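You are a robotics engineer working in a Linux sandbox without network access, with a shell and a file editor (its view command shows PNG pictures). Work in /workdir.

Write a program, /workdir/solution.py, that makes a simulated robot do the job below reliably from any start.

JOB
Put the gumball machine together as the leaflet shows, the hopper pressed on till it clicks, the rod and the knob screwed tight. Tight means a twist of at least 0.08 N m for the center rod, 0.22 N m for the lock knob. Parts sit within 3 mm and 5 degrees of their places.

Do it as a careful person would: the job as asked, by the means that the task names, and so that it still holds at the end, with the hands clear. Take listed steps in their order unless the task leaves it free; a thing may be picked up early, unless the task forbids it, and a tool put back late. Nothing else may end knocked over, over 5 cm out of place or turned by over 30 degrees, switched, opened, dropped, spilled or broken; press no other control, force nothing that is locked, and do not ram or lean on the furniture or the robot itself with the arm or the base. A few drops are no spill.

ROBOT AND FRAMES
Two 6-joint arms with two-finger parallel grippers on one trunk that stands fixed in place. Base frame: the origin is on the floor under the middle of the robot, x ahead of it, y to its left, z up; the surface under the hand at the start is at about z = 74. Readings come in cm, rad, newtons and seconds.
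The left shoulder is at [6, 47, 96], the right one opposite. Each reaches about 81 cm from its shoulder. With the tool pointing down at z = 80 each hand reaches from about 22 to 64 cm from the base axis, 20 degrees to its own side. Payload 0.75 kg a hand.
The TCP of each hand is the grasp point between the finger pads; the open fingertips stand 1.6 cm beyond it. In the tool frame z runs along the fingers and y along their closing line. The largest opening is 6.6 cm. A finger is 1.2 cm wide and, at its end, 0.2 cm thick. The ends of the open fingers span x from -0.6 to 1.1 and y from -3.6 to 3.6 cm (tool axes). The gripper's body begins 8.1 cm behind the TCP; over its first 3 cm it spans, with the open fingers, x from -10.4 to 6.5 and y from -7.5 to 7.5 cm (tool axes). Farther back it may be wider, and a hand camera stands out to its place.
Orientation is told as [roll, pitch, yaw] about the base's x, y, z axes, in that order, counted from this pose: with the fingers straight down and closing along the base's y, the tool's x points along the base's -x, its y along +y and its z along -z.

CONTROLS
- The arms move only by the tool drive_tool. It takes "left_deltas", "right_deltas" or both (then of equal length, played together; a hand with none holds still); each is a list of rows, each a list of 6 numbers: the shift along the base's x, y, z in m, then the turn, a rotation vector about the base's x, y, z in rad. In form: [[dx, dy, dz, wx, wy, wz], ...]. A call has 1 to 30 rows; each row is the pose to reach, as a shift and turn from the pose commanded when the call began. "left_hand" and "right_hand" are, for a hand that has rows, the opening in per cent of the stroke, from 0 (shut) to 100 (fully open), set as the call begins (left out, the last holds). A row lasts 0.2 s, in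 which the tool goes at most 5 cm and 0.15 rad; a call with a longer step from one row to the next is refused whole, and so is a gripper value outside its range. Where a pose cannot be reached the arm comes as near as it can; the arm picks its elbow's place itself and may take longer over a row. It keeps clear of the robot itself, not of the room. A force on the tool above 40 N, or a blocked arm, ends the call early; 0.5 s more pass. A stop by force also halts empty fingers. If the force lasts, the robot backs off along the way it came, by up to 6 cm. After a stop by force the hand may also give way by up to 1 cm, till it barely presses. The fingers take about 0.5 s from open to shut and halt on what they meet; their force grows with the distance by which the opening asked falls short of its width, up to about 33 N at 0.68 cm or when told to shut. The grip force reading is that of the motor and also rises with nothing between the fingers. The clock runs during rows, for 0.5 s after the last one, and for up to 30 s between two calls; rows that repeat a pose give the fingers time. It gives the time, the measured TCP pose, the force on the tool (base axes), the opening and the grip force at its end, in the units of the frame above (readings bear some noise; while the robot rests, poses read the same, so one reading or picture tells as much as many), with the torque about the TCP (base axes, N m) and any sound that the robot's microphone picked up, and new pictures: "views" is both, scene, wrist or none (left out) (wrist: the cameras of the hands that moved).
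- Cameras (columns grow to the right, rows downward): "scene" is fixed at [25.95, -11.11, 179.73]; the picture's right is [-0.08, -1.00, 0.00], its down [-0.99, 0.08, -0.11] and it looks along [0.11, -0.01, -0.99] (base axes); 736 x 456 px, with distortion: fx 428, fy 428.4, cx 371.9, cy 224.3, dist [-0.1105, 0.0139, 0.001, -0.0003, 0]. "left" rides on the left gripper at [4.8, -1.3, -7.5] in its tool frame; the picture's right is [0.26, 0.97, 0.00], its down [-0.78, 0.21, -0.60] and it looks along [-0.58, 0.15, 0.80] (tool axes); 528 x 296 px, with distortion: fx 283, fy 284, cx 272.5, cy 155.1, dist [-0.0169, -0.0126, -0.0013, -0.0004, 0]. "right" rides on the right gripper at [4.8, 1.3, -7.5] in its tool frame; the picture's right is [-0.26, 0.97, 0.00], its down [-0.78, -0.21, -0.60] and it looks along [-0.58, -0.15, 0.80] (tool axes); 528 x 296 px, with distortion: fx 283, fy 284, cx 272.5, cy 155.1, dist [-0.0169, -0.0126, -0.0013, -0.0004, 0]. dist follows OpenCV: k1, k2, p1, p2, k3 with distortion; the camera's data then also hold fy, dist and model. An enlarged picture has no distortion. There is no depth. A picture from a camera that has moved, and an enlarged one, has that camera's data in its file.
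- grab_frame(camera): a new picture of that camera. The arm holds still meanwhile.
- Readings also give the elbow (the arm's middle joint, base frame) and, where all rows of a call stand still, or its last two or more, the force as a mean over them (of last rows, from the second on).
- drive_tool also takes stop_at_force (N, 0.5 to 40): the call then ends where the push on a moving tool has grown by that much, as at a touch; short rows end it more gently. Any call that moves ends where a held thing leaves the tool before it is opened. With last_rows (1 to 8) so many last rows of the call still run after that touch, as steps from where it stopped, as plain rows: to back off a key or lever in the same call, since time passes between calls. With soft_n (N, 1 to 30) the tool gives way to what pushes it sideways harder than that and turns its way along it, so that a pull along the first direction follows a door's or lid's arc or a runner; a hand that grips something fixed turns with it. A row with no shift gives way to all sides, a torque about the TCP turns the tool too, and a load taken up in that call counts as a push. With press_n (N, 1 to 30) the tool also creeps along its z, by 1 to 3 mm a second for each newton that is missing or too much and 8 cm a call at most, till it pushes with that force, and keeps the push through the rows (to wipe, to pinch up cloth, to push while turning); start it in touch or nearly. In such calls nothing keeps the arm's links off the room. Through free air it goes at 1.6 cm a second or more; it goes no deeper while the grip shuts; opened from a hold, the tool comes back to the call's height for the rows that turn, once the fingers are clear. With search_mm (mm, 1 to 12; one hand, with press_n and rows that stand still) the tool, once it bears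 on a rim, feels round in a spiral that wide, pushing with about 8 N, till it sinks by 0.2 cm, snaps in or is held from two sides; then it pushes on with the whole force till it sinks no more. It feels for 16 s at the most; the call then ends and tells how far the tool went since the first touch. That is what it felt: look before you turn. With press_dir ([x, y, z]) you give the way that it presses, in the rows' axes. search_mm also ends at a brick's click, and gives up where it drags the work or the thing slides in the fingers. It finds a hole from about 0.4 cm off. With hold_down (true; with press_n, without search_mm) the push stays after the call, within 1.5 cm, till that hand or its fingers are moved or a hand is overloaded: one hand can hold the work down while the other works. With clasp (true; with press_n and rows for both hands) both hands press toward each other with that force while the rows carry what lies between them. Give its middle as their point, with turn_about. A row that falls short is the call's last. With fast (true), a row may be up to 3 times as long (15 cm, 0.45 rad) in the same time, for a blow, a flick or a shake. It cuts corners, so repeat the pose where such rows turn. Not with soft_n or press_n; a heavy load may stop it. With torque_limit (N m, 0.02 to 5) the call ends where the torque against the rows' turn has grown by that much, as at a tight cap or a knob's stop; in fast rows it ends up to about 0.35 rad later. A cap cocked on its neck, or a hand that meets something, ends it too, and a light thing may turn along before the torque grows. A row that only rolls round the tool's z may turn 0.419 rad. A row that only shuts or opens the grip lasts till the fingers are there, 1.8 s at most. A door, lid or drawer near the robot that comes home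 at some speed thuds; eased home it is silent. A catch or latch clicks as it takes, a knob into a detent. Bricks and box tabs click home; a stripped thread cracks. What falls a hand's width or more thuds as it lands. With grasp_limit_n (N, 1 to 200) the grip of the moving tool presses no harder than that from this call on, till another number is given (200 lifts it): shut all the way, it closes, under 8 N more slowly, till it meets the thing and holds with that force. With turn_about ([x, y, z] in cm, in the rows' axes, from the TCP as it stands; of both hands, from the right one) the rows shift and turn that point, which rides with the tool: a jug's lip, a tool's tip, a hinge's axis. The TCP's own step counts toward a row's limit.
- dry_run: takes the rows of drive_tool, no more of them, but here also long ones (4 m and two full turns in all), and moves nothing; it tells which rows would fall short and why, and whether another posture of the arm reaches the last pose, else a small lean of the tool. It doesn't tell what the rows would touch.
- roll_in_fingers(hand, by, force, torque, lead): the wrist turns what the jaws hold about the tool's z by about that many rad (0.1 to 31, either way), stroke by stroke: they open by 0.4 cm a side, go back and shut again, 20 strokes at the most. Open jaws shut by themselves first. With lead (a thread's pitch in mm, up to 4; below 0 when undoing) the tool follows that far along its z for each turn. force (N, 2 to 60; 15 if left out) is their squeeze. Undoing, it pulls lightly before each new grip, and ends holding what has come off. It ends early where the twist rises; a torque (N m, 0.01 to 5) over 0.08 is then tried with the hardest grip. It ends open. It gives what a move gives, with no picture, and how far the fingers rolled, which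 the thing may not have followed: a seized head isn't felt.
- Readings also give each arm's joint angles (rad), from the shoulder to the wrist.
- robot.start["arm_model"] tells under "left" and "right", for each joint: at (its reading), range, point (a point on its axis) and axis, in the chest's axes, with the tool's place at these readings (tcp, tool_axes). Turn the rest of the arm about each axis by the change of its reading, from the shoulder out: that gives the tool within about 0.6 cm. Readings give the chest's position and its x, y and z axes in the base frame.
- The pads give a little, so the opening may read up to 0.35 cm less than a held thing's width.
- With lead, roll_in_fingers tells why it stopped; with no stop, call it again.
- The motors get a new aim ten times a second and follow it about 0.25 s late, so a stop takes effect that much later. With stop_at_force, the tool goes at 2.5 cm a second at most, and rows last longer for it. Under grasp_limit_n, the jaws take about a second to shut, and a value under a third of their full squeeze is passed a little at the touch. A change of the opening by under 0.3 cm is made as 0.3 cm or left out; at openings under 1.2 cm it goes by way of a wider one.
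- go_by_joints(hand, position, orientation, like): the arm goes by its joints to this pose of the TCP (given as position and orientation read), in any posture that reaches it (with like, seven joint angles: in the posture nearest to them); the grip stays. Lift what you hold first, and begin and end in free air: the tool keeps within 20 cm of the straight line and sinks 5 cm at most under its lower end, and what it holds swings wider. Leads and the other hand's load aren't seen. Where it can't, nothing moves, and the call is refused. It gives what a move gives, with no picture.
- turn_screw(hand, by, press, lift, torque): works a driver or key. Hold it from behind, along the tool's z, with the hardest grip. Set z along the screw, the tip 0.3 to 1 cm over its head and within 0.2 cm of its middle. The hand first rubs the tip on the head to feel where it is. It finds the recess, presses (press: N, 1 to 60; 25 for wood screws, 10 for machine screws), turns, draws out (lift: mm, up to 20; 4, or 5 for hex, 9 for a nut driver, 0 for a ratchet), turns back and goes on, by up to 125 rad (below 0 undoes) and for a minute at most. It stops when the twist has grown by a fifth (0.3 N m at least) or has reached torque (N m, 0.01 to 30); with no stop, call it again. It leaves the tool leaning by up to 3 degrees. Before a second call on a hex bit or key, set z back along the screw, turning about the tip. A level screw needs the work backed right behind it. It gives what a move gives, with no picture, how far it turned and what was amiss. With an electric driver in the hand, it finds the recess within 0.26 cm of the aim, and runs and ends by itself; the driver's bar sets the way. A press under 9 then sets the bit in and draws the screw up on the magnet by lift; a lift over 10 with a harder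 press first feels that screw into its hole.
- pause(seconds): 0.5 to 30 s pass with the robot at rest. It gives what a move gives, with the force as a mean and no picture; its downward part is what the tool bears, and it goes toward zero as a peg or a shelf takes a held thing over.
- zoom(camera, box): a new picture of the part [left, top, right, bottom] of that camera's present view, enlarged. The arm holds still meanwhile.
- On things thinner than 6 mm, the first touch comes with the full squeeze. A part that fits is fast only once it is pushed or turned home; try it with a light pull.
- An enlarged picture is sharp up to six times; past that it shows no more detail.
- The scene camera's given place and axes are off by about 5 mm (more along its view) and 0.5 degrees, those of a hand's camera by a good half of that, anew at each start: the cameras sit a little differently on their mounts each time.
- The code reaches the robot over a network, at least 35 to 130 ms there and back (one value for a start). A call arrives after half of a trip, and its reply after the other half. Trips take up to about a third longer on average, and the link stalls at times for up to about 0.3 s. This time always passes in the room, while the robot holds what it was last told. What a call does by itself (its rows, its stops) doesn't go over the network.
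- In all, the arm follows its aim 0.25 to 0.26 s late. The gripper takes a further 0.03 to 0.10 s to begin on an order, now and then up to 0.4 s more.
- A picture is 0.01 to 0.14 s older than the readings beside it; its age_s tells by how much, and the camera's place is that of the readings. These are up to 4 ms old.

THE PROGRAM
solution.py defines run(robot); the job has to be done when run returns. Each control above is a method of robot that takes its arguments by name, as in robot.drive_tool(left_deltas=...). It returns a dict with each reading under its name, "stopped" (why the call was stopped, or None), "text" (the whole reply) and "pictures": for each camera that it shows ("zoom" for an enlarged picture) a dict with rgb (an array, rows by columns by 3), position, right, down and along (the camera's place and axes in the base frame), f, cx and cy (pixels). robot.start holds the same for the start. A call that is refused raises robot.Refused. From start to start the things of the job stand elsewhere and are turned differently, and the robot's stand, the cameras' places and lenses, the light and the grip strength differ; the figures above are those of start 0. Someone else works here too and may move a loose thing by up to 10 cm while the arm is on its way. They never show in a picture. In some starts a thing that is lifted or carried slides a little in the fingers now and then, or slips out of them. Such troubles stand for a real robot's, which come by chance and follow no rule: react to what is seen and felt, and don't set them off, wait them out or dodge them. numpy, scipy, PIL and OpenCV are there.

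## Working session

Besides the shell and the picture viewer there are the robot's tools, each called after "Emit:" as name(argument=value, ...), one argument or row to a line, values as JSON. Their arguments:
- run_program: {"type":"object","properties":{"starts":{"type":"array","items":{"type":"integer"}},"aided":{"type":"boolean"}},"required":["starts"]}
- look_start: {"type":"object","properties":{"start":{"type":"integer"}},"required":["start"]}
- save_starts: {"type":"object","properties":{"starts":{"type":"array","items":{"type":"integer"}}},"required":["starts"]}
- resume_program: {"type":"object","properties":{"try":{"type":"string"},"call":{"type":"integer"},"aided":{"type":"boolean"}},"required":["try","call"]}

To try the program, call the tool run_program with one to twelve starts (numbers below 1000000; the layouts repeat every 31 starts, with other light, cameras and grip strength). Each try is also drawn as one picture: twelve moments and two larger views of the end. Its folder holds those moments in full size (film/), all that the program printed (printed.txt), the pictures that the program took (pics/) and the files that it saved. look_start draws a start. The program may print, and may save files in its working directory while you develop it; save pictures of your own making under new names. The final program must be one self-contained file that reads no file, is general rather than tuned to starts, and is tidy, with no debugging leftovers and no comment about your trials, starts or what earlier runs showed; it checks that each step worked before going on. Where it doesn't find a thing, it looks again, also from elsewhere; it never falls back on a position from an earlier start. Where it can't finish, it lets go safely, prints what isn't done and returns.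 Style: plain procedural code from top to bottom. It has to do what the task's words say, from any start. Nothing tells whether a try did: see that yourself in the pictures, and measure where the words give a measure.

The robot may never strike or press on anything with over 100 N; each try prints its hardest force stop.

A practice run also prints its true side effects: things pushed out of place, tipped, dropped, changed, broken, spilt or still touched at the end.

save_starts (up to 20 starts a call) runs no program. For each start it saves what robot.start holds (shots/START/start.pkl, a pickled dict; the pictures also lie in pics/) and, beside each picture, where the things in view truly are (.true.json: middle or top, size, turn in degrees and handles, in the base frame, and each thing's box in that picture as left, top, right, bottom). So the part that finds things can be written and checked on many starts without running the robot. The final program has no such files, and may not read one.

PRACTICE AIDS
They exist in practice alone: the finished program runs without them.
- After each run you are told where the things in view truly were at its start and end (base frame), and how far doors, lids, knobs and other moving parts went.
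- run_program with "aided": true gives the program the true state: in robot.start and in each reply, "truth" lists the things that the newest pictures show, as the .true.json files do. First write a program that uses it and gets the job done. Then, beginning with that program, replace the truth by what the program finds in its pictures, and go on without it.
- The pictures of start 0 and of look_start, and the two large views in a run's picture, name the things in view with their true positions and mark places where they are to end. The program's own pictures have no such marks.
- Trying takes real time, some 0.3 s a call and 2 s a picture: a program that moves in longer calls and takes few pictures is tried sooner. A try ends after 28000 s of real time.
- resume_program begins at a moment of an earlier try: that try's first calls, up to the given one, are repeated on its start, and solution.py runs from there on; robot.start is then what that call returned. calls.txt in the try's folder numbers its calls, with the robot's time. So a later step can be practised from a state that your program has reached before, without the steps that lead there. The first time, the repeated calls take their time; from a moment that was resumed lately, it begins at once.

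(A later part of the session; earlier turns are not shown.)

```bash
cd /workdir; cat src/e_moving.py src/f_handling.py
```

```text
# ---------------------------------------------------------------- moving

SPAN = 59.7
FULL_OPENING = 6.6
SLACK = np.array([0.0035, 0.014, 0.008, 0.0045, 0.0045, 0.0045])
BACK_OFF = np.array([0.015, 0.05, 0.03, 0.03, 0.03, 0.03])
BODIES = {"base": (5.0, 5.0, 0.3, 9.0), "cup": (2.5, 2.4, 0, 3.8), "mechanism": (2.8, 1.9, 0, 4.5), "hopper": (5.2, 5.2, 0, 5.0),
          "wheel": (0, 0, 3.4, 2.5), "plate": (0, 0, 3.4, 1.6), "rod": (0, 0, 0.8, 11.0), "globe": (0, 0, 6.0, 9.6),
          "ring": (0, 0, 4.4, 1.2), "lid": (0, 0, 4.85, 3.1), "knob": (0, 0, 1.4, 2.1), "stand": (2.6, 2.6, 0, 2.5)}
PLINTH = (6.4, 6.4, 0, 1.1)
TOLLS = dict.fromkeys(BODIES, 5.0) | {"rod": 20.0, "globe": 8.0, "hopper": 7.0}
HAND_POINTS = np.vstack([np.mgrid[-3:3:3j, -7.5:7.5:7j, -12:-8.1:2j].reshape(3, -1).T,
                         np.mgrid[3:6.8:2j, -3.5:3.5:3j, -11:-7.3:2j].reshape(3, -1).T,
                         np.mgrid[-10.4:-5:3j, -4:4:4j, -11:-8.1:2j].reshape(3, -1).T,
                         np.mgrid[-14:-11:2j, -4:4:4j, -16:-11:2j].reshape(3, -1).T,
                         np.mgrid[-4:4:3j, -4:4:3j, -26:-14:4j].reshape(3, -1).T])


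class Trouble(Exception):
    pass


def hand_points(width):
    fingers = [(x, side * (width / 2 + y), z) for side in (1, -1) for z, x0, x1, thick in
               ((1.5, -0.15, 0.85, 0.2), (0, -0.7, 1.2, 0.85), (-1.6, -1.3, 1.5, 1.55), (-3.3, -1.9, 1.8, 2.3), (-5.3, -2.7, 3.2, 2.9))
               for x in (x0, x1) for y in (0, thick)]
    return np.vstack([HAND_POINTS, fingers])


def arm_points(hand, tool, points):
    """These points of the tool, and points on the underside of the forearm, when the tool has this pose."""
    joints, wrist = joints_for(hand, tool), SHOULDER[hand] + wrist_of(hand, tool)
    axes = turn([0, 0, joints[0]])
    elbow = SHOULDER[hand] + axes @ turn([0, joints[1], 0]) @ LINKS[1]
    line = np.linspace(wrist, elbow, 8) - 4.5 * UP
    return np.vstack([apply(tool, points), line + 3.5 * axes[:, 1], line, line - 3.5 * axes[:, 1]])


def obstacles(world, without=(), fixed=()):
    """The things that stand in the room, each as its pose, the rounded box about it and the cost of moving it away."""
    names = [name for name in BODIES if name in world["local"] and name not in without and world["parent"][name] not in HANDS]
    movable = set(loose(world)) - {*fixed, *world["stuck"]}
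    return ([(*body_of(name, placed(world, name)), TOLLS[name] if name in movable else np.inf) for name in names]
            + [(placed(world, "base"), PLINTH, np.inf) for name in names if name == "base"])


def tipped(place):
    return tilt_of(place) > 0.5


def top_of(name, place):
    return apply(place, MESHES[name]["points"])[:, 2].max()


def body_of(name, place):
    """A part's pose and the rounded box about it. For a part that lies tipped over that is an upright drum."""
    if tipped(place):
        return pose([*apply(place, MESHES[name]["middle"])[:2], TABLE_Z]), (0, 0, MESHES[name]["radius"], top_of(name, place) - TABLE_Z)
    return place, BODIES[name]


def loose(world):
    return [name for name in SEATS if world["parent"][name] == "table"]


def machine(world):
    return ["base"] + [name for name in SEATS if world["parent"][name] in MESHES]


def sideways_gap(thing, points):
    place, (x, y, radius, _) = thing[:2]
    local = np.abs((points[..., :2] - place[:2, 3]) @ turn([0, 0, yaw_of(place)])[:2, :2]) - [x, y]
    return np.linalg.norm(np.maximum(local, 0), axis=-1) + np.minimum(local.max(-1), 0) - radius


def gap_to(thing, points):
    return np.maximum(sideways_gap(thing, points), points[..., 2] - thing[0][2, 3] - thing[1][3]).min(-1)


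def clearance(world, things, points):
    """The least distance from these points to the things and to what leans behind the parts."""
    return min([(world["back"] + 0.3 * (points[:, 2] - TABLE_Z) - points[:, 0]).min()] + [gap_to(thing, points) for thing in things])


def in_reach(hand, tool, span=SPAN):
    """Tells whether the joints allow this pose, and whether the hand stays clear of the robot's own stand in it."""
    joints, axis = joints_for(hand, tool), tool[:3, 3] - np.outer([0, 8, 14], tool[:3, 2])
    return (22 < length(wrist_of(hand, tool)) < span and joints[1] < 1.215 + 0.03 * (span - SPAN) and abs(joints[3]) < 1.2
            and 0.2 < joints[4] < 2.1 and abs(joints[5]) < 2.6 and ((axis[:, 0] > [21, 25.6, 22.5]) | (axis[:, 2] > [87, 93, 88])).all())


def heading(hand, point):
    return float(np.arctan2(point[1] - SHOULDER[hand][1], point[0] - SHOULDER[hand][0]))


def raised(t, height):
    return pose(UP * height) @ t


def joints_to(world, hand, goal):
    """The joint readings at which the tool truly is at the goal; a goal that is too far is drawn in."""
    goal = goal @ inverse(world["local"][hand])
    wrist = wrist_of(hand, goal)
    too_far = max(1 - np.sqrt(max((SPAN + 0.3) ** 2 - wrist[2] ** 2, 1)) / length(wrist[:2]), 0)
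    return joints_for(hand, pose(-too_far * wrist * [1, 1, 0]) @ goal) - world["offsets"][hand]


def percent(width):
    return float(np.clip(100 * width / FULL_OPENING, 0, 100))


def fine_path(hand, aims, scale):
    """These joint aims, without the first, and with more put in where a step would be too long for one row."""
    path = []
    for before, after in zip(aims, aims[1:]):
        step = difference(forward(hand, after)[0], forward(hand, before)[0])
        path += list(np.linspace(before, after, 2 + int(max(length(step[:3]) / 4.5, length(step[3:]) / 0.135) / scale))[1:])
    return path


def drive(world, hand, aims, width=None, **options):
    """Plays a list of joint aims as rows, passing over those that the arm can't quite reach."""
    if width is not None:
        options[hand + "_hand"] = percent(width)
    for _ in range(14):
        aims, start = fine_path(hand, [world["aim"][hand]] + aims, 3 if options.get("fast") else 1), forward(hand, world["aim"][hand])[0]
        rows = [(difference(forward(hand, aim)[0], start) * [0.01, 0.01, 0.01, 1, 1, 1]).tolist() for aim in aims[:22]]
        reply = call(world, "drive_tool", **{hand + "_deltas": rows}, **options)
        short = re.search(r"out of reach.*?row (\d+)", reply["text"])
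        done = int(short[1]) if short else len(rows)
        world["aim"][hand], aims = aims[done - 1], aims[done:]
        if short or reply["stopped"]:
            world["aim"][hand] = joints_for(hand, world["read"][hand]) + world["bias"][hand]
            fix_aim(world, hand)
        check_grip(world, hand, reply)
        if reply["stopped"] or not aims:
            return dict(reply, short=bool(short))
    raise Trouble(f"the {hand} hand can't reach where it should")


def check_grip(world, hand, reply):
    name = world["held"].get(hand)
    if name and ("left the tool" in str(reply["stopped"]) or opening(world, hand) < 0.5 * world["width"]):
        del world["held"][hand]
        over_seat = length((placed(world, name) - placed(world, "base"))[:2, 3]) < 6 and SEATS[name][0] in machine(world)
        hang(world, name, SEATS[name][0] if over_seat else "table")
        raise astray(world, name, "slipped out of the fingers")


def astray(world, name, how):
    """Notes that a part has to be looked for, and gives the trouble to raise."""
    world["astray"].add(name)
    return Trouble(f"the {name} {how}")


def fix_aim(world, hand):
    """Has the robot command exactly the pose that this program takes for the commanded one, if it can."""
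    aim = forward(hand, world["aim"][hand])[0]
    with suppress(world["robot"].Refused):
        call(world, "go_by_joints", hand=hand, position=aim[:3, 3].tolist(),
             orientation=Rotation.from_matrix(aim[:3, :3] @ DOWN).as_euler("xyz").tolist())


def glide(world, hand, goals, pace=3.5, free=True, **options):
    """Goes along straight lines through the goals.

    Each joint is led by the slack that its friction makes. A stretched arm is given time to lift its load.
    """
    joints, here, aims = joints_for(hand, world["read"][hand]), placed(world, hand), []
    for goal in goals:
        step, first, last = difference(goal, here), joints_to(world, hand, here), joints_to(world, hand, goal)
        lifting = (first[1] - last[1]) / 0.025 * (hand in world["held"]) * ramp(first[1], 0.5, 0.9)
        count = 1 + int(max(length(step[:3]) / pace, np.abs(last - first).max() / 0.12, length(step[3:]) / 0.12, lifting))
        shares = np.arange(1, count + 1) / count
        if goal is goals[-1]:
            shares = np.r_[shares[:-1], 1 - np.array([0.45, 0.15, 0, 0]) / count]
        for share in shares:
            rot = forward(hand, first + share * (last - first) + world["offsets"][hand])[0] @ world["local"][hand]
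            after = joints_to(world, hand, pose(here[:3, 3] + share * step[:3], rot[:3, :3]))
            world["way"][hand] = np.where(np.abs(after - joints) > 0.002, np.sign(after - joints), world["way"][hand])
            joints = after
            aims.append(joints + world["bias"][hand] + SLACK * world["way"][hand])
        here = goal
    reply = drive(world, hand, aims, **options)
    if reply["stopped"]:
        raise Trouble(f"the {hand} hand was stopped on its way")
    if free and not reply["short"]:
        world["bias"][hand] = world["bias"][hand] + 0.8 * (joints - joints_for(hand, world["read"][hand]))


def settle(world, hand, goal, point, tolerance, tries=8, scale=1.0):
    """Brings a point of the tool close to where the goal has it, coming each time from above and from the same side."""
    for attempt in range(tries):
        joints = joints_to(world, hand, goal)
        way = np.where(joints_to(world, hand, raised(goal, -1)) - joints > 1e-3, 1.0, -1.0)
        way[[0, 3, 5]] = -1
        rest = joints + world["bias"][hand] + SLACK * way
        world["way"][hand] = way
        if drive(world, hand, [rest - way * BACK_OFF * scale * share for share in (1, 1, 1, 0.6, 0.3, 0.1, 0, 0)])["short"]:
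            break
        world["bias"][hand] = world["bias"][hand] + (0.9 if attempt == 0 else 0.5) * (joints - joints_for(hand, world["read"][hand]))
        miss = apply(placed(world, hand), point) - apply(goal, point)
        if length(miss[:2]) < tolerance and abs(miss[2]) < max(2 * tolerance, 0.12):
            break


def carried_points(world, hand):
    """Points of a hand and of what it holds, in the tool's frame."""
    points = hand_points(opening(world, hand))
    if hand in world["held"]:
        points = np.vstack([points, apply(inverse(placed(world, hand)), outline(world, world["held"][hand]))])
    return points


def travel(world, hand, goal, **options):
    """Goes up, over everything that stands on the way, and down to the goal."""
    if OUTWARD[hand] * heading(hand, placed(world, hand)[:3, 3]) > 0.65:
        glide(world, hand, [side_pose(hand)], pace=4.2)
    here, points, things = placed(world, hand), carried_points(world, hand), obstacles(world)
    first, last = joints_to(world, hand, here), joints_to(world, hand, goal)
    height = min(here[2, 3], goal[2, 3])
    for share in np.linspace(0, 1, 25):
        level = pose((here[:3, 3] + share * (goal[:3, 3] - here[:3, 3])) * [1, 1, 0], forward(hand, first + share * (last - first))[0][:3, :3])
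        while height < 112:
            spots = arm_points(hand, raised(level, height), points)
            if min([spots[:, 2].min() - TABLE_Z] + [gap_to(thing, spots) for thing in things]) > 2.2:
                break
            height += 0.5
    goals = [raised(end, height - end[2, 3]) for end in (here, goal) if end[2, 3] < height - 0.3]
    if here[2, 3] >= height - 0.3 and goals and length(difference(goal, here)[:2]) < 0.5:
        goals = []
    glide(world, hand, goals + [goal], **options)


def side_pose(hand, swing=0.43):
    return pose(SHOULDER[hand], yaw=OUTWARD[hand] * swing) @ pose([26.4, 0, 10], DOWN)


def park(world, hand):
    """Takes a hand to the side, and swings the arm out so far that it hides none of the work from the camera above."""
    eye, here, goals = camera_pose(world["lens"]["scene"])[:3, 3], placed(world, hand), []
    for swing in (0.43, 0.75, 1.05, 1.35):
        goals.append(side_pose(hand, swing))
        points = arm_points(hand, goals[-1], HAND_POINTS)
        shadow = eye + (points - eye) * (eye[2] - TABLE_Z) / (eye[2] - points[:, 2:])
        if not ((shadow[:, 0] > 27) & (OUTWARD[hand] * shadow[:, 1] < 53)).any():
            break
    if length(difference(goals[-1], here)[:3]) > 4:
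        glide(world, hand, [raised(here, max(104 - here[2, 3], 0))] + goals, pace=4.2)
        fix_aim(world, hand)


def set_fingers(world, hand, width, rows=4, **options):
    return drive(world, hand, [world["aim"][hand]] * rows, width, **options)


def calibrate(world, hand):
    """Finds how the hand's camera sits, from the fingers in its own pictures."""
    for width in (FULL_OPENING, 3.0):
        set_fingers(world, hand, width)
        tips = [(x, y * (width / 2 + 2), z) for x, z in ((-1.5, 2), (2, -1)) for y in (1, -1)]
        observe(world, snap(world, hand, apply(placed(world, hand), tips)), hand)
    set_fingers(world, hand, FULL_OPENING)


def view_pose(world, hand, name, yaw):
    """A free pose from which the hand's camera has a part in view, with the hand turned as near to this yaw as it can."""
    middle, things, points = apply(placed(world, name), MESHES[name]["middle"]), obstacles(world), hand_points(FULL_OPENING)
    nearest = 13 + 1.3 * MESHES[name]["radius"]
    towards = heading(hand, middle)
    yaws = towards + np.linspace(-2.4, 2.4, 17)
    choices = [(abs(wrap(way - yaw)) + 3 * lean + extra / 6, way, lean, nearest + extra)
               for way in np.r_[yaw, yaws] for lean in (0, 0.15, 0.3, 0.45) for extra in (0, 3, 6, 10, 15)]
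    for _, way, lean, distance in sorted(choices):
        rot = turn([0, 0, way]) @ turn([0, -lean, 0]) @ DOWN
        tool = pose(middle - rot @ (world["mount"][hand][:3, 3] + distance * np.array([-0.47, -0.1 * world["mount"][hand][1, 3], 0.87])), rot)
        if in_reach(hand, tool, SPAN - 1) and clearance(world, things, arm_points(hand, tool, points)) > 2.5:
            return tool
    raise Trouble(f"there is no place from which to look at the {name}")


# ---------------------------------------------------------------- picking up and putting down

# For each part: the height of the fingertips, the width between them, and for a part that is taken by its wall
# the wall's distance from the middle.
GRIPS = {"base": (6.2, 0.58, 4.91), "cup": (2.3, 4.8, 0), "mechanism": (3.3, 2.27, 0), "hopper": (1.8, 0.96, 0),
         "wheel": (1.2, 2.14, 0), "plate": (0.6, 3.4, 0), "rod": (4.6, 1.39, 0), "globe": (8.95, 0.3, 3.77),
         "ring": (0.35, 1.08, 3.86), "lid": (2.0, 3.17, 0), "knob": (0.35, 2.72, 0)}
LENGTHS = {"cup": 5.0, "mechanism": 5.5}
GRIP_STEPS = {"base": 4, "cup": 4, "mechanism": 4, "rod": 6}
TIP = np.array([0.1, 0, 1.5])


def grips(name):
    """The poses, in a part's frame, in which a tool can hold it."""
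    height, _, wall = GRIPS[name]
    count = GRIP_STEPS.get(name, 24)
    for lean in (0, 0.17, 0.33, 0.48, 0.62, 0.75, 0.82, 0.89):
        for yaw in np.arange(count) * 2 * np.pi / count:
            for side in ((0, 2.35, -2.35) if name == "cup" else (wall, -wall) if wall else (0,)):
                spot = turn([0, 0, yaw]) @ [0.8 * lean, side, height + 0.6 * lean]
                rot = turn([0, 0, yaw]) @ turn([0, -lean, 0]) @ DOWN
                if name == "mechanism":
                    spot[1] = 0.96 if lengthwise(rot) else 0.39
                if name != "base" or spot[1] > -1:
                    yield pose(spot - rot @ TIP, rot)


def low_grips(name, place):
    """The grips for a part that lies tipped over at this place: those that can stand it up, and those from straight above."""
    towards = np.arctan2(place[1, 2], place[0, 2])
    for yaw in (towards, towards + np.pi):
        for lean in (-0.64, -0.48, -0.32, -0.16, 0, 0.17, 0.33, 0.48, 0.65, 0.82):
            rot = turn([0, 0, yaw]) @ turn([0, -lean, 0]) @ DOWN
            spot = apply(place, TIPPINGS[name][0]) + 0.6 * rot[:, 2]
            grip = inverse(place) @ pose(np.maximum(spot, [-np.inf, -np.inf, TABLE_Z + 0.55]) - rot @ TIP, rot)
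            if stands_up(grip) or lean == 0:
                yield grip


def stands_up(grip):
    return grip[2, 2] < -0.58 and grip[2, 0] < 0.72


def lengthwise(grip):
    return abs(grip[0, 1]) > 0.7


def grip_width(name, grip):
    if name == "cup" and abs(inverse(grip)[1, 3]) > 1:
        return 0.21
    return LENGTHS[name] if name in LENGTHS and lengthwise(grip) else GRIPS[name][1]


def open_width(name, grip):
    return min(grip_width(name, grip) + (3.2 if name == "rod" else 2.1), FULL_OPENING)


def look_at(world, hand, name, extra=1.0, least=None):
    return observe(world, snap(world, hand, outline(world, name, extra)), name, least)


def square_up_cup(world, hand):
    """The cup is only a little longer than wide. Tells from near by which way it lies, and whether that is as thought."""
    view, thought = snap(world, hand, outline(world, "cup", 0.5)), world["local"]["cup"]
    merits = []
    for local in (thought, thought @ pose(yaw=np.pi / 2)):
        set_frame(world, "cup", world["parent"]["cup"], local, [0.2, 0.2, 0.03, 0.003, 0.003, 0.03])
        fit = measure(world, view, "cup")
        merits.append(fit["merit"] if fit else 0)
    print("   cup merits", merits)  # DBG
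    if merits[0] + 0.02 > merits[1]:
        world["local"]["cup"] = thought
    return merits[0] + 0.02 > merits[1]


def grasp(world, name, hand, grip):
    """Looks at a part on the way down to it, and shuts the fingers on it with this grip."""
    width, lying = grip_width(name, grip), tipped(placed(world, name))
    over = lambda height: pose(height * (UP if lying else placed(world, name)[:3, 2])) @ placed(world, name) @ grip
    above = top_of(name, placed(world, name)) - apply(over(0), TIP)[2] + 1.7
    park(world, HANDS[hand == "left"])
    yaw = yaw_of(over(0) @ pose(rot=DOWN)) + (0, 0, 0.7, -0.7)[world["mishaps"] % 4]
    travel(world, hand, view_pose(world, hand, name, yaw), width=FULL_OPENING, grasp_limit_n=200)
    loosen(world, name, [0.3, 0.3, 0, 0.02 * lying, 0.02 * lying, 0.03])
    if not (look_at(world, hand, name, 3.0) and look_at(world, hand, name, least=SURE_MERIT[name])):
        raise astray(world, name, "isn't where it was")
    if name == "cup" and not lying and not square_up_cup(world, hand):
        raise Trouble("the cup lies the other way round")
    travel(world, hand, over(above))
    if not look_at(world, hand, name):
        raise astray(world, name, "isn't where it was")
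    set_fingers(world, hand, open_width(name, grip), 2)
    settle(world, hand, over(above), TIP, 0.25, 2)
    glide(world, hand, [over(0.3)], pace=1.0)
    look_at(world, hand, name)
    settle(world, hand, over(0), TIP, 0.08, 4, 0.7)
    print("   pick miss", (difference(placed(world, hand), placed(world, name) @ grip) * [10, 10, 10, 57, 57, 57]).round(1))  # DBG
    set_fingers(world, hand, 0, 6, grasp_limit_n=200)
    print("   width", name, opening(world, hand))  # DBG
    if not max(width - 0.45, 0.5 * width) < opening(world, hand) < width + 0.35:
        raise astray(world, name, "didn't come between the fingers")


def pick(world, name, hand, grip):
    """Takes a part with this grip, lifts it a little and looks how it sits in the fingers."""
    grasp(world, name, hand, grip)
    if name in loose(world):
        world["taken from"] = placed(world, name)
    take_along(world, hand, name, grip)
    goal = raised(placed(world, hand), 4)
    glide(world, hand, [goal], pace=1.5)
    if placed(world, hand)[2, 3] < goal[2, 3] - 1.3:
        glide(world, hand, [goal])
    if not observe_held(world, hand, snap(world, hand, outline(world, name, 1.5))):
        raise Trouble(f"the {name} doesn't show in the fingers")


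def observe_held(world, hand, view):
    """Learns from a hand's own picture how it holds its part. That has slid if it fits clearly better somewhere else."""
    name, doubt = world["held"][hand], world["doubt"].copy()
    near = measure(world, view, name)
    loosen_grip(world, hand, 4)
    far = measure(world, view, name)
    if not (near and far and far["count"] > max(60, 0.8 * near["count"])
            and far["merit"] > near["merit"] * (near["surprise"] < 40) + (0.1 if name == "globe" else 0.07)):
        world["doubt"] = doubt
    else: print("   SLID", name, view["camera"], round(near["merit"], 2), round(far["merit"], 2), (far["step"] * [10, 10, 10, 57, 57, 57]).round(1))  # DBG
    return observe(world, view, name)


def take_along(world, hand, name, grip):
    """Hangs a part on the hand whose fingers have just shut on it and drawn it to their middle."""
    local = inverse(placed(world, hand)) @ placed(world, name)
    local[1, 3] -= apply(local @ grip, TIP)[1]
    set_frame(world, name, hand, local, np.zeros(6))
    world["held"][hand], world["width"] = name, opening(world, hand)
    loosen_grip(world, hand, 1.5)


def loosen_grip(world, hand, scale):
    """Allows for the held part having slid or swung between the fingers."""
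    name = world["held"][hand]
    local, carry = world["local"][name], np.eye(6)
    carry[:3, 3:] = np.cross(np.eye(3), local[:3, 3] - TIP).T
    spread = scale * np.array([0.13, 0.06, 0.13, 0.06 if GRIPS[name][2] else 0.025, 0.05, 0.04])
    spread[3:] *= 0.25 if name == "knob" else 1
    spread[2] *= 2.5 if name == "rod" else 1
    change = np.kron(np.eye(2), local[:3, :3].T) @ carry * spread
    world["doubt"][SLOT[name], SLOT[name]] += change @ change.T


def let_go(world, hand, parent, spread):
    name = world["held"].pop(hand)
    hang(world, name, parent)
    loosen(world, name, spread)
    set_fingers(world, hand, opening(world, hand) + 1.1, 4)


def tool_for(world, hand, place):
    """The tool's pose that has the held part at this place."""
    return place @ inverse(world["local"][world["held"][hand]])


def put_down(world, hand, place):
    name = world["held"][hand]
    travel(world, hand, tool_for(world, hand, raised(place, 3)), grasp_limit_n=200)
    loosen_grip(world, hand, 0.5)
    observe_held(world, hand, snap(world, hand, outline(world, name, 1.5)))
    settle(world, hand, tool_for(world, hand, raised(place, 0.3)), TIP, 0.3, 2)
    glide(world, hand, [tool_for(world, hand, raised(place, -0.25))], pace=0.3, free=False)
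    let_go(world, hand, "table", np.zeros(6))
    step = difference(placed(world, name), place)
    place = inverse(placed(world, "table")) @ twist(step * [1, 1, 0, 0, 0, 1], place[:3, 3]) @ place
    set_frame(world, name, "table", place, [0.3, 0.3, 0, 0, 0, 0.06])
    draw_back(world, hand, name)


def draw_back(world, hand, name):
    """Takes a hand straight up until its fingertips are over a part."""
    rise = top_of(name, placed(world, name)) + 2 - apply(placed(world, hand), TIP)[2]
    if rise > 1:
        glide(world, hand, [raised(placed(world, hand), rise)], pace=1.2)
```

```bash
cd /workdir; cat src/f_planning.py
```

```text
# ---------------------------------------------------------------- making room and bringing things within reach

WORK_REACH = 51.5
MARGIN = 0.6
HAND_OVER = np.array([30.0, 0.0, TABLE_Z])
SPOTS = GRID[::5, ::5].reshape(-1, 3)
NO_LANE = np.zeros((0, 3))


def footprint(name, place, extra=0.0):
    """Points all over the ground that a part covers at this place."""
    place, (x, y, radius, _) = (place, PLINTH) if name == "base" else body_of(name, place)
    angles = (np.arange(24) + 0.5) * np.pi / 12
    ways = np.column_stack([np.cos(angles), np.sin(angles), np.zeros(24)])
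    rim = np.clip(ways * 1.6, -1, 1) * [x, y, 0] + ways * (radius + extra)
    return apply(place, np.vstack([rim, 0.65 * rim[::2], 0.3 * rim[::4]]))


def inside_area(world, points):
    cells = np.clip(np.round((points - GRID[0, 0])[..., :2] / CELL).astype(int), 0, np.array(GRID.shape[:2]) - 1)
    return world["area"][cells[..., 0], cells[..., 1]]


def from_shoulder(points, hand="right"):
    return np.linalg.norm(points[..., :2] - SHOULDER[hand][:2], axis=-1)


def room_for(name, hand, grip, place):
    """The points that an arm takes up when it grips a part at this place."""
    return arm_points(hand, place @ grip, hand_points(open_width(name, grip)))


def hindrance(world, things, points, margin=0.0):
    """What it costs to have these points clear: for the things that must be moved first, and for coming near others."""
    gaps = np.array([clearance(world, [], points)] + [gap_to(thing, points) for thing in things]) - margin
    tolls = np.array([np.inf] + [thing[2] for thing in things])
    return tolls[gaps < 0.6].sum() + 0.5 * (3 - gaps[gaps >= 0.6].min(initial=3))


def grip_cost(world, things, name, hand, grip, place, margin=0.0):
    tool = place @ grip
    if not in_reach(hand, tool, SPAN - margin) or apply(tool, HAND_POINTS)[:, 2].min() < TABLE_Z + 1.6:
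        return np.inf
    return (hindrance(world, things, room_for(name, hand, grip, place), margin) + 3 * tilt_of(grip @ pose(rot=DOWN))
            + 0.2 * abs(joints_for(hand, tool)[5]) + 0.15 * max(length(wrist_of(hand, tool)) - 56, 0))


def grip_choices(world, things, name, place, margin=0.0):
    """The ways to take a part at this place, best first, as (cost, hand, tool pose in the part's frame)."""
    choices = [(grip_cost(world, things, name, hand, grip, place, margin), hand, grip)
               for grip in (low_grips(name, place) if tipped(place) else grips(name)) for hand in HANDS]
    return sorted([choice for choice in choices if choice[0] < np.inf], key=lambda choice: choice[0])


def around(world, name, fixed=()):
    """What the hand has to keep clear of when it goes for a part."""
    return obstacles(world, machine(world) if name in machine(world) else [name], fixed)


def grown_machine(world, name):
    """The room that the machine takes up by the time a part is due, at the site that is meant for it."""
    site = pose(world["shift"]) @ placed(world, "base")
    bodies = [BODIES["base"]] + [(5.2, 5.2, 0, 13.5)] * (name not in LOWER_PARTS) + [(0, 0, 6.0, ROD_TOP)] * (name in UPPER_PARTS)
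    return [(site, body, np.inf) for body in bodies]


def plan_fitting(world, name, choices):
    """The cost of the best of these grips with which the right hand can fit a part, that grip, and the part's seat."""
    _, spot, count, _ = SEATS[name]
    site, best = grown_machine(world, name)[0][0], (np.inf, None, None)
    top = ROD_TOP + 1 if name in UPPER_PARTS else spot[2] + 5
    for cost, hand, grip in choices:
        upright, across = grip[2, 2] < -0.999, name not in LENGTHS or grip_width(name, grip) in (LENGTHS["cup"], GRIPS["mechanism"][1])
        if hand == "right" and across and stands_up(grip) and (upright or name not in ("cup", "mechanism", "globe")) and cost < best[0]:
            for yaw in np.arange(count) * 2 * np.pi / count:
                tool = raised(site @ pose(spot, yaw=yaw) @ grip, top - spot[2])
                total = (cost + 0.4 * abs(wrap(yaw_of(tool @ pose(rot=DOWN)) - 0.4)) + 0.1 * max(length(wrist_of(hand, tool)) - 57, 0))
                if total < best[0] and in_reach(hand, tool, SPAN + 1.5):
                    best = (total, grip, pose(spot, yaw=yaw))
    return best


def effort(world, name, place, passes):
    """Roughly what it will cost to fit a part from this place, given the cost of having each hand pass it on."""
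    choices = grip_choices(world, obstacles(world, machine(world) + [name]) + grown_machine(world, name), name, place, MARGIN)
    return min([plan_fitting(world, name, choices)[0]] + [cost + passes[hand] for cost, hand, grip in choices if stands_up(grip)])


def plan_place(world, name, choices, lane, fixed):
    """The cost, hand, grip and place for setting a part down off the lane, where it is handy for fitting."""
    things, size = obstacles(world, [name], fixed) + grown_machine(world, "cup"), BODIES[name][1] + BODIES[name][2]
    low = lane[lane[:, 2] < TABLE_Z + BODIES[name][3] + 1]
    spots = SPOTS[inside_area(world, SPOTS) > min(size, 4.5) - 0.7]
    spots = spots[np.linalg.norm(spots[:, None, :2] - low[:, :2], axis=2).min(1, initial=99) > 1.2 * size + 1.2]
    later = 3 * ramp(from_shoulder(spots), 55, 62) + 6 * ramp(from_shoulder(spots), 66, 74) * (not len(lane)) + 1.5 * ramp(np.linalg.norm(spots - things[-1][0][:3, 3], axis=1), 19, 11)
    if name not in LOWER_PARTS:
        later += ramp(np.linalg.norm(spots - HAND_OVER, axis=1), 14, 6)
    guesses = later + sum(np.where(sideways_gap(thing, spots) < size + 1.2, thing[2], 0) for thing in things)
    plans, kinds, now = [], [], placed(world, name)
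    for cost, hand, grip in choices:
        kinds.append((hand, round(grip[2, 0], 2), grip_width(name, grip)))
        rest = pose() if stands_up(grip) else pose(-now[:3, 3] * [1, 1, 0] - TABLE_Z * UP) @ now
        for swing in (0, 0.5, -0.5, 1.2, -1.2)[:(kinds.count(kinds[-1]) == 1) * (5 if tipped(now) else 3)]:
            ahead = pose(yaw=swing - yaw_of(rest @ grip @ pose(rot=DOWN))) @ rest
            able = [in_reach(hand, pose([SHOULDER[hand][0] + far, SHOULDER[hand][1], TABLE_Z]) @ ahead @ grip) for far in range(130)]
            reach = np.array(able)[from_shoulder(spots, hand).astype(int)]
            for k in [k for k in np.argsort(guesses) if reach[k] and guesses[k] < np.inf][:120:3]:
                place = pose(spots[k], yaw=heading(hand, spots[k])) @ ahead
                there = grip_cost(world, things, name, hand, grip, place) + hindrance(world, things, footprint(name, place, 0.6))
                plans.append((cost + there + later[k], hand, grip, place))
    best, judged = (np.inf, None, None, None), []
    passes = {"left": 6, "right": 4} if len(lane) or fixed else {"left": 40, "right": 30 if "right" in [kind[0] for kind in kinds] else 4}
    for plan in sorted(plans, key=lambda plan: plan[0]):
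        if plan[0] < best[0] and len(judged) < 25 and all(length((plan[3] - other)[:3, 3]) > 2 for other in judged):
            judged.append(plan[3])
            best = min(best, (plan[0] + effort(world, name, plan[3], passes), *plan[1:]), key=lambda plan: plan[0])
    return best


def make_room(world, points, lane, fixed):
    """Moves one loose part out of the room that these points take up. Tells whether any was in the way."""
    for name in loose(world):
        if name not in fixed and gap_to(body_of(name, placed(world, name)), points) < 0.6:
            relay(world, name, np.vstack([points, lane]), fixed)
            return True
    return False


def relay(world, name, lane=NO_LANE, fixed=()):
    """Moves a part to a handier place off the lane, after those that are in the way of that, or notes that it is stuck."""
    for _ in range(6):
        choices = grip_choices(world, around(world, name, fixed), name, placed(world, name))
        cost, hand, grip, place = plan_place(world, name, choices, lane, fixed)
        if cost == np.inf:
            break
        print("   relay", name, round(cost, 1), hand, place[:2, 3], round(np.degrees(tilt_of(grip @ pose(rot=DOWN)))))  # DBG
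        room = [room_for(name, hand, grip, end) for end in (placed(world, name), place)] + [footprint(name, place, 0.6)]
        if not make_room(world, np.vstack(room), lane, (*fixed, name)):
            pick(world, name, hand, grip)
            put_down(world, hand, raised(place, placed(world, "table")[2, 3] - TABLE_Z))
            review(world)
            world["stuck"].clear()
            return
    print("   stuck", name)  # DBG
    world["stuck"].add(name)


def fetch(world, name):
    """Gets a part into the right hand, with a grip that suits its seat."""
    for _ in range(6):
        choices = grip_choices(world, around(world, name), name, placed(world, name))
        cost, grip, world["seats"][name] = plan_fitting(world, name, choices)
        if grip is None or cost > choices[0][0] + 7 and name not in world["stuck"]:
            relay(world, name)
        elif not make_room(world, room_for(name, "right", grip, placed(world, name)), NO_LANE, (name,)):
            print("   fetch", name, round(cost, 1), round(np.degrees(tilt_of(grip @ pose(rot=DOWN)))))  # DBG
            pick(world, name, "right", grip)
            return
    world["stuck"].clear()
    raise astray(world, name, "can't be brought within reach")


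def plan_site(world):
    """The shift of the base after which the right hand can work upright over it and all parts can be reached."""
    base = placed(world, "base")
    sites = SPOTS[from_shoulder(SPOTS) < WORK_REACH - 0.7]
    shifts = sites[inside_area(world, sites[:, None] + 0.8 * footprint("base", base * ([1, 1, 1, 0]))).min(1) > 0] - base[:3, 3]
    if from_shoulder(base[:3, 3]) < WORK_REACH:
        shifts = np.vstack([np.zeros(3), shifts[np.linalg.norm(shifts, axis=1) > 2]])
    sites, lengths = base[:3, 3] + shifts, np.linalg.norm(shifts, axis=1)
    costs = (2 * (lengths > 0) + 0.1 * lengths + 0.2 * np.abs(from_shoulder(sites) - 48)
             + 8 * ramp(np.linalg.norm(sites - HAND_OVER, axis=1), 17, 8))
    for name in loose(world) + ["stand"]:
        place = placed(world, name)
        way = footprint(name, place) - np.linspace(0.1, 1, 10)[:, None, None, None] * shifts[:, None]
        gaps = gap_to((base, PLINTH), way).min(0)
        toll = 100 if name in ("stand", "rod", *world["stuck"]) else TOLLS[name]
        costs += np.where((gaps < 1.2) & (lengths > 0), toll, 0) + 0.5 * ramp(gaps, 4, 1)
        if name != "stand":
            choices = [choice for margin in (MARGIN, 0) for choice in
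                       grip_choices(world, obstacles(world, ["base", name]), name, place, margin)][:40]
            body = (5.2, 5.2, 0, 9.0 if name in LOWER_PARTS else 13.5)
            now = grip_choices(world, around(world, name), name, place)
            least = np.full(len(shifts), now[0][0] + 8 if now and name != "rod" else 50.0)
            for cost, hand, grip in choices:
                gaps = gap_to((base, body), room_for(name, hand, grip, place) - shifts[:, None])
                tight = 5 * (not in_reach(hand, place @ grip, SPAN - MARGIN)) + 5 * ramp(gaps, 2, 1)
                least = np.where(gaps > 1, np.minimum(least, cost + tight + 4 * (hand == "left")), least)
            costs += least
    return shifts[costs.argmin()]


def plan_slide(world, shift):
    """The hand and the grip that can slide the base farthest along this shift, and the places on the way."""
    base, things, best = placed(world, "base"), around(world, "base"), (np.inf,)
    for _, hand, grip in grip_choices(world, things, "base", base):
        way = [pose(share * shift) @ base for share in np.linspace(0, 1, 11)]
        costs = np.maximum.accumulate([grip_cost(world, things, "base", hand, grip, place) for place in way])
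        for tenths in range(1, 11):
            best = min(best, (costs[tenths] - 0.7 * tenths, hand, grip, way[:tenths + 1]), key=lambda plan: plan[0])
    if best[0] == np.inf:
        raise Trouble("no hand can slide the base")
    return best[1:]


def slide_base(world, hand, grip, shift):
    grasp(world, "base", hand, grip)
    start = placed(world, hand)
    goal = pose(shift) @ start
    glide(world, hand, [goal], pace=1.0, free=False)
    glide(world, hand, [pose(difference(goal, placed(world, hand))[:3] * [1, 1, 0]) @ goal], pace=0.7, free=False)
    glide(world, hand, [placed(world, hand)], free=False)
    set_fingers(world, hand, open_width("base", grip))
    world["local"]["base"] = pose(difference(placed(world, hand), start)[:3] * [1, 1, 0]) @ world["local"]["base"]
    glide(world, hand, [raised(placed(world, hand), 6)], pace=1.5)
    find(world, ["base"])


def bring_base(world):
    """Slides the base, which is too heavy to lift, to the site for the work."""
    for _ in range(12):
        world["shift"] = shift = plan_site(world)
        if not shift.any():
            return
        lane = np.vstack([footprint("base", pose(share * shift) @ placed(world, "base"), 0.6) for share in np.linspace(0.1, 1, 10)])
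        if not (make_room(world, lane, NO_LANE, ("rod",)) or keep_in_reach(world, (5.2, 5.2, 0, 9.0), lane)):
            hand, grip, way = plan_slide(world, shift)
            if not make_room(world, np.vstack([room_for("base", hand, grip, place) for place in way]), lane, ()):
                print("   slide", hand, shift, len(way), round(np.degrees(tilt_of(grip @ pose(rot=DOWN)))))  # DBG
                slide_base(world, hand, grip, (way[-1] - way[0])[:3, 3])
    raise Trouble("the base can't be brought within reach")


def keep_in_reach(world, body, lane=NO_LANE):
    """Moves one part that the machine would put out of reach if it had this size. Tells whether there was any."""
    for name in loose(world):
        things = obstacles(world, machine(world) + [name]) + [(grown_machine(world, name)[0][0], body, np.inf)]
        if (name not in LOWER_PARTS or body[3] <= 9) and name not in ("rod", *world["stuck"]):
            if not grip_choices(world, things, name, placed(world, name), MARGIN):
                relay(world, name, lane)
                return True
    return False


def prepare(world, name):
    """Sees to it that the machine, grown by this part, will leave the later ones within reach."""
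    if name == "cup":
        bring_base(world)
    for _ in range(6 * (name in ("hopper", "rod"))):
        if not keep_in_reach(world, (5.2, 5.2, 0, 13.5) if name == "hopper" else (0, 0, 6.0, ROD_TOP)):
            break
```

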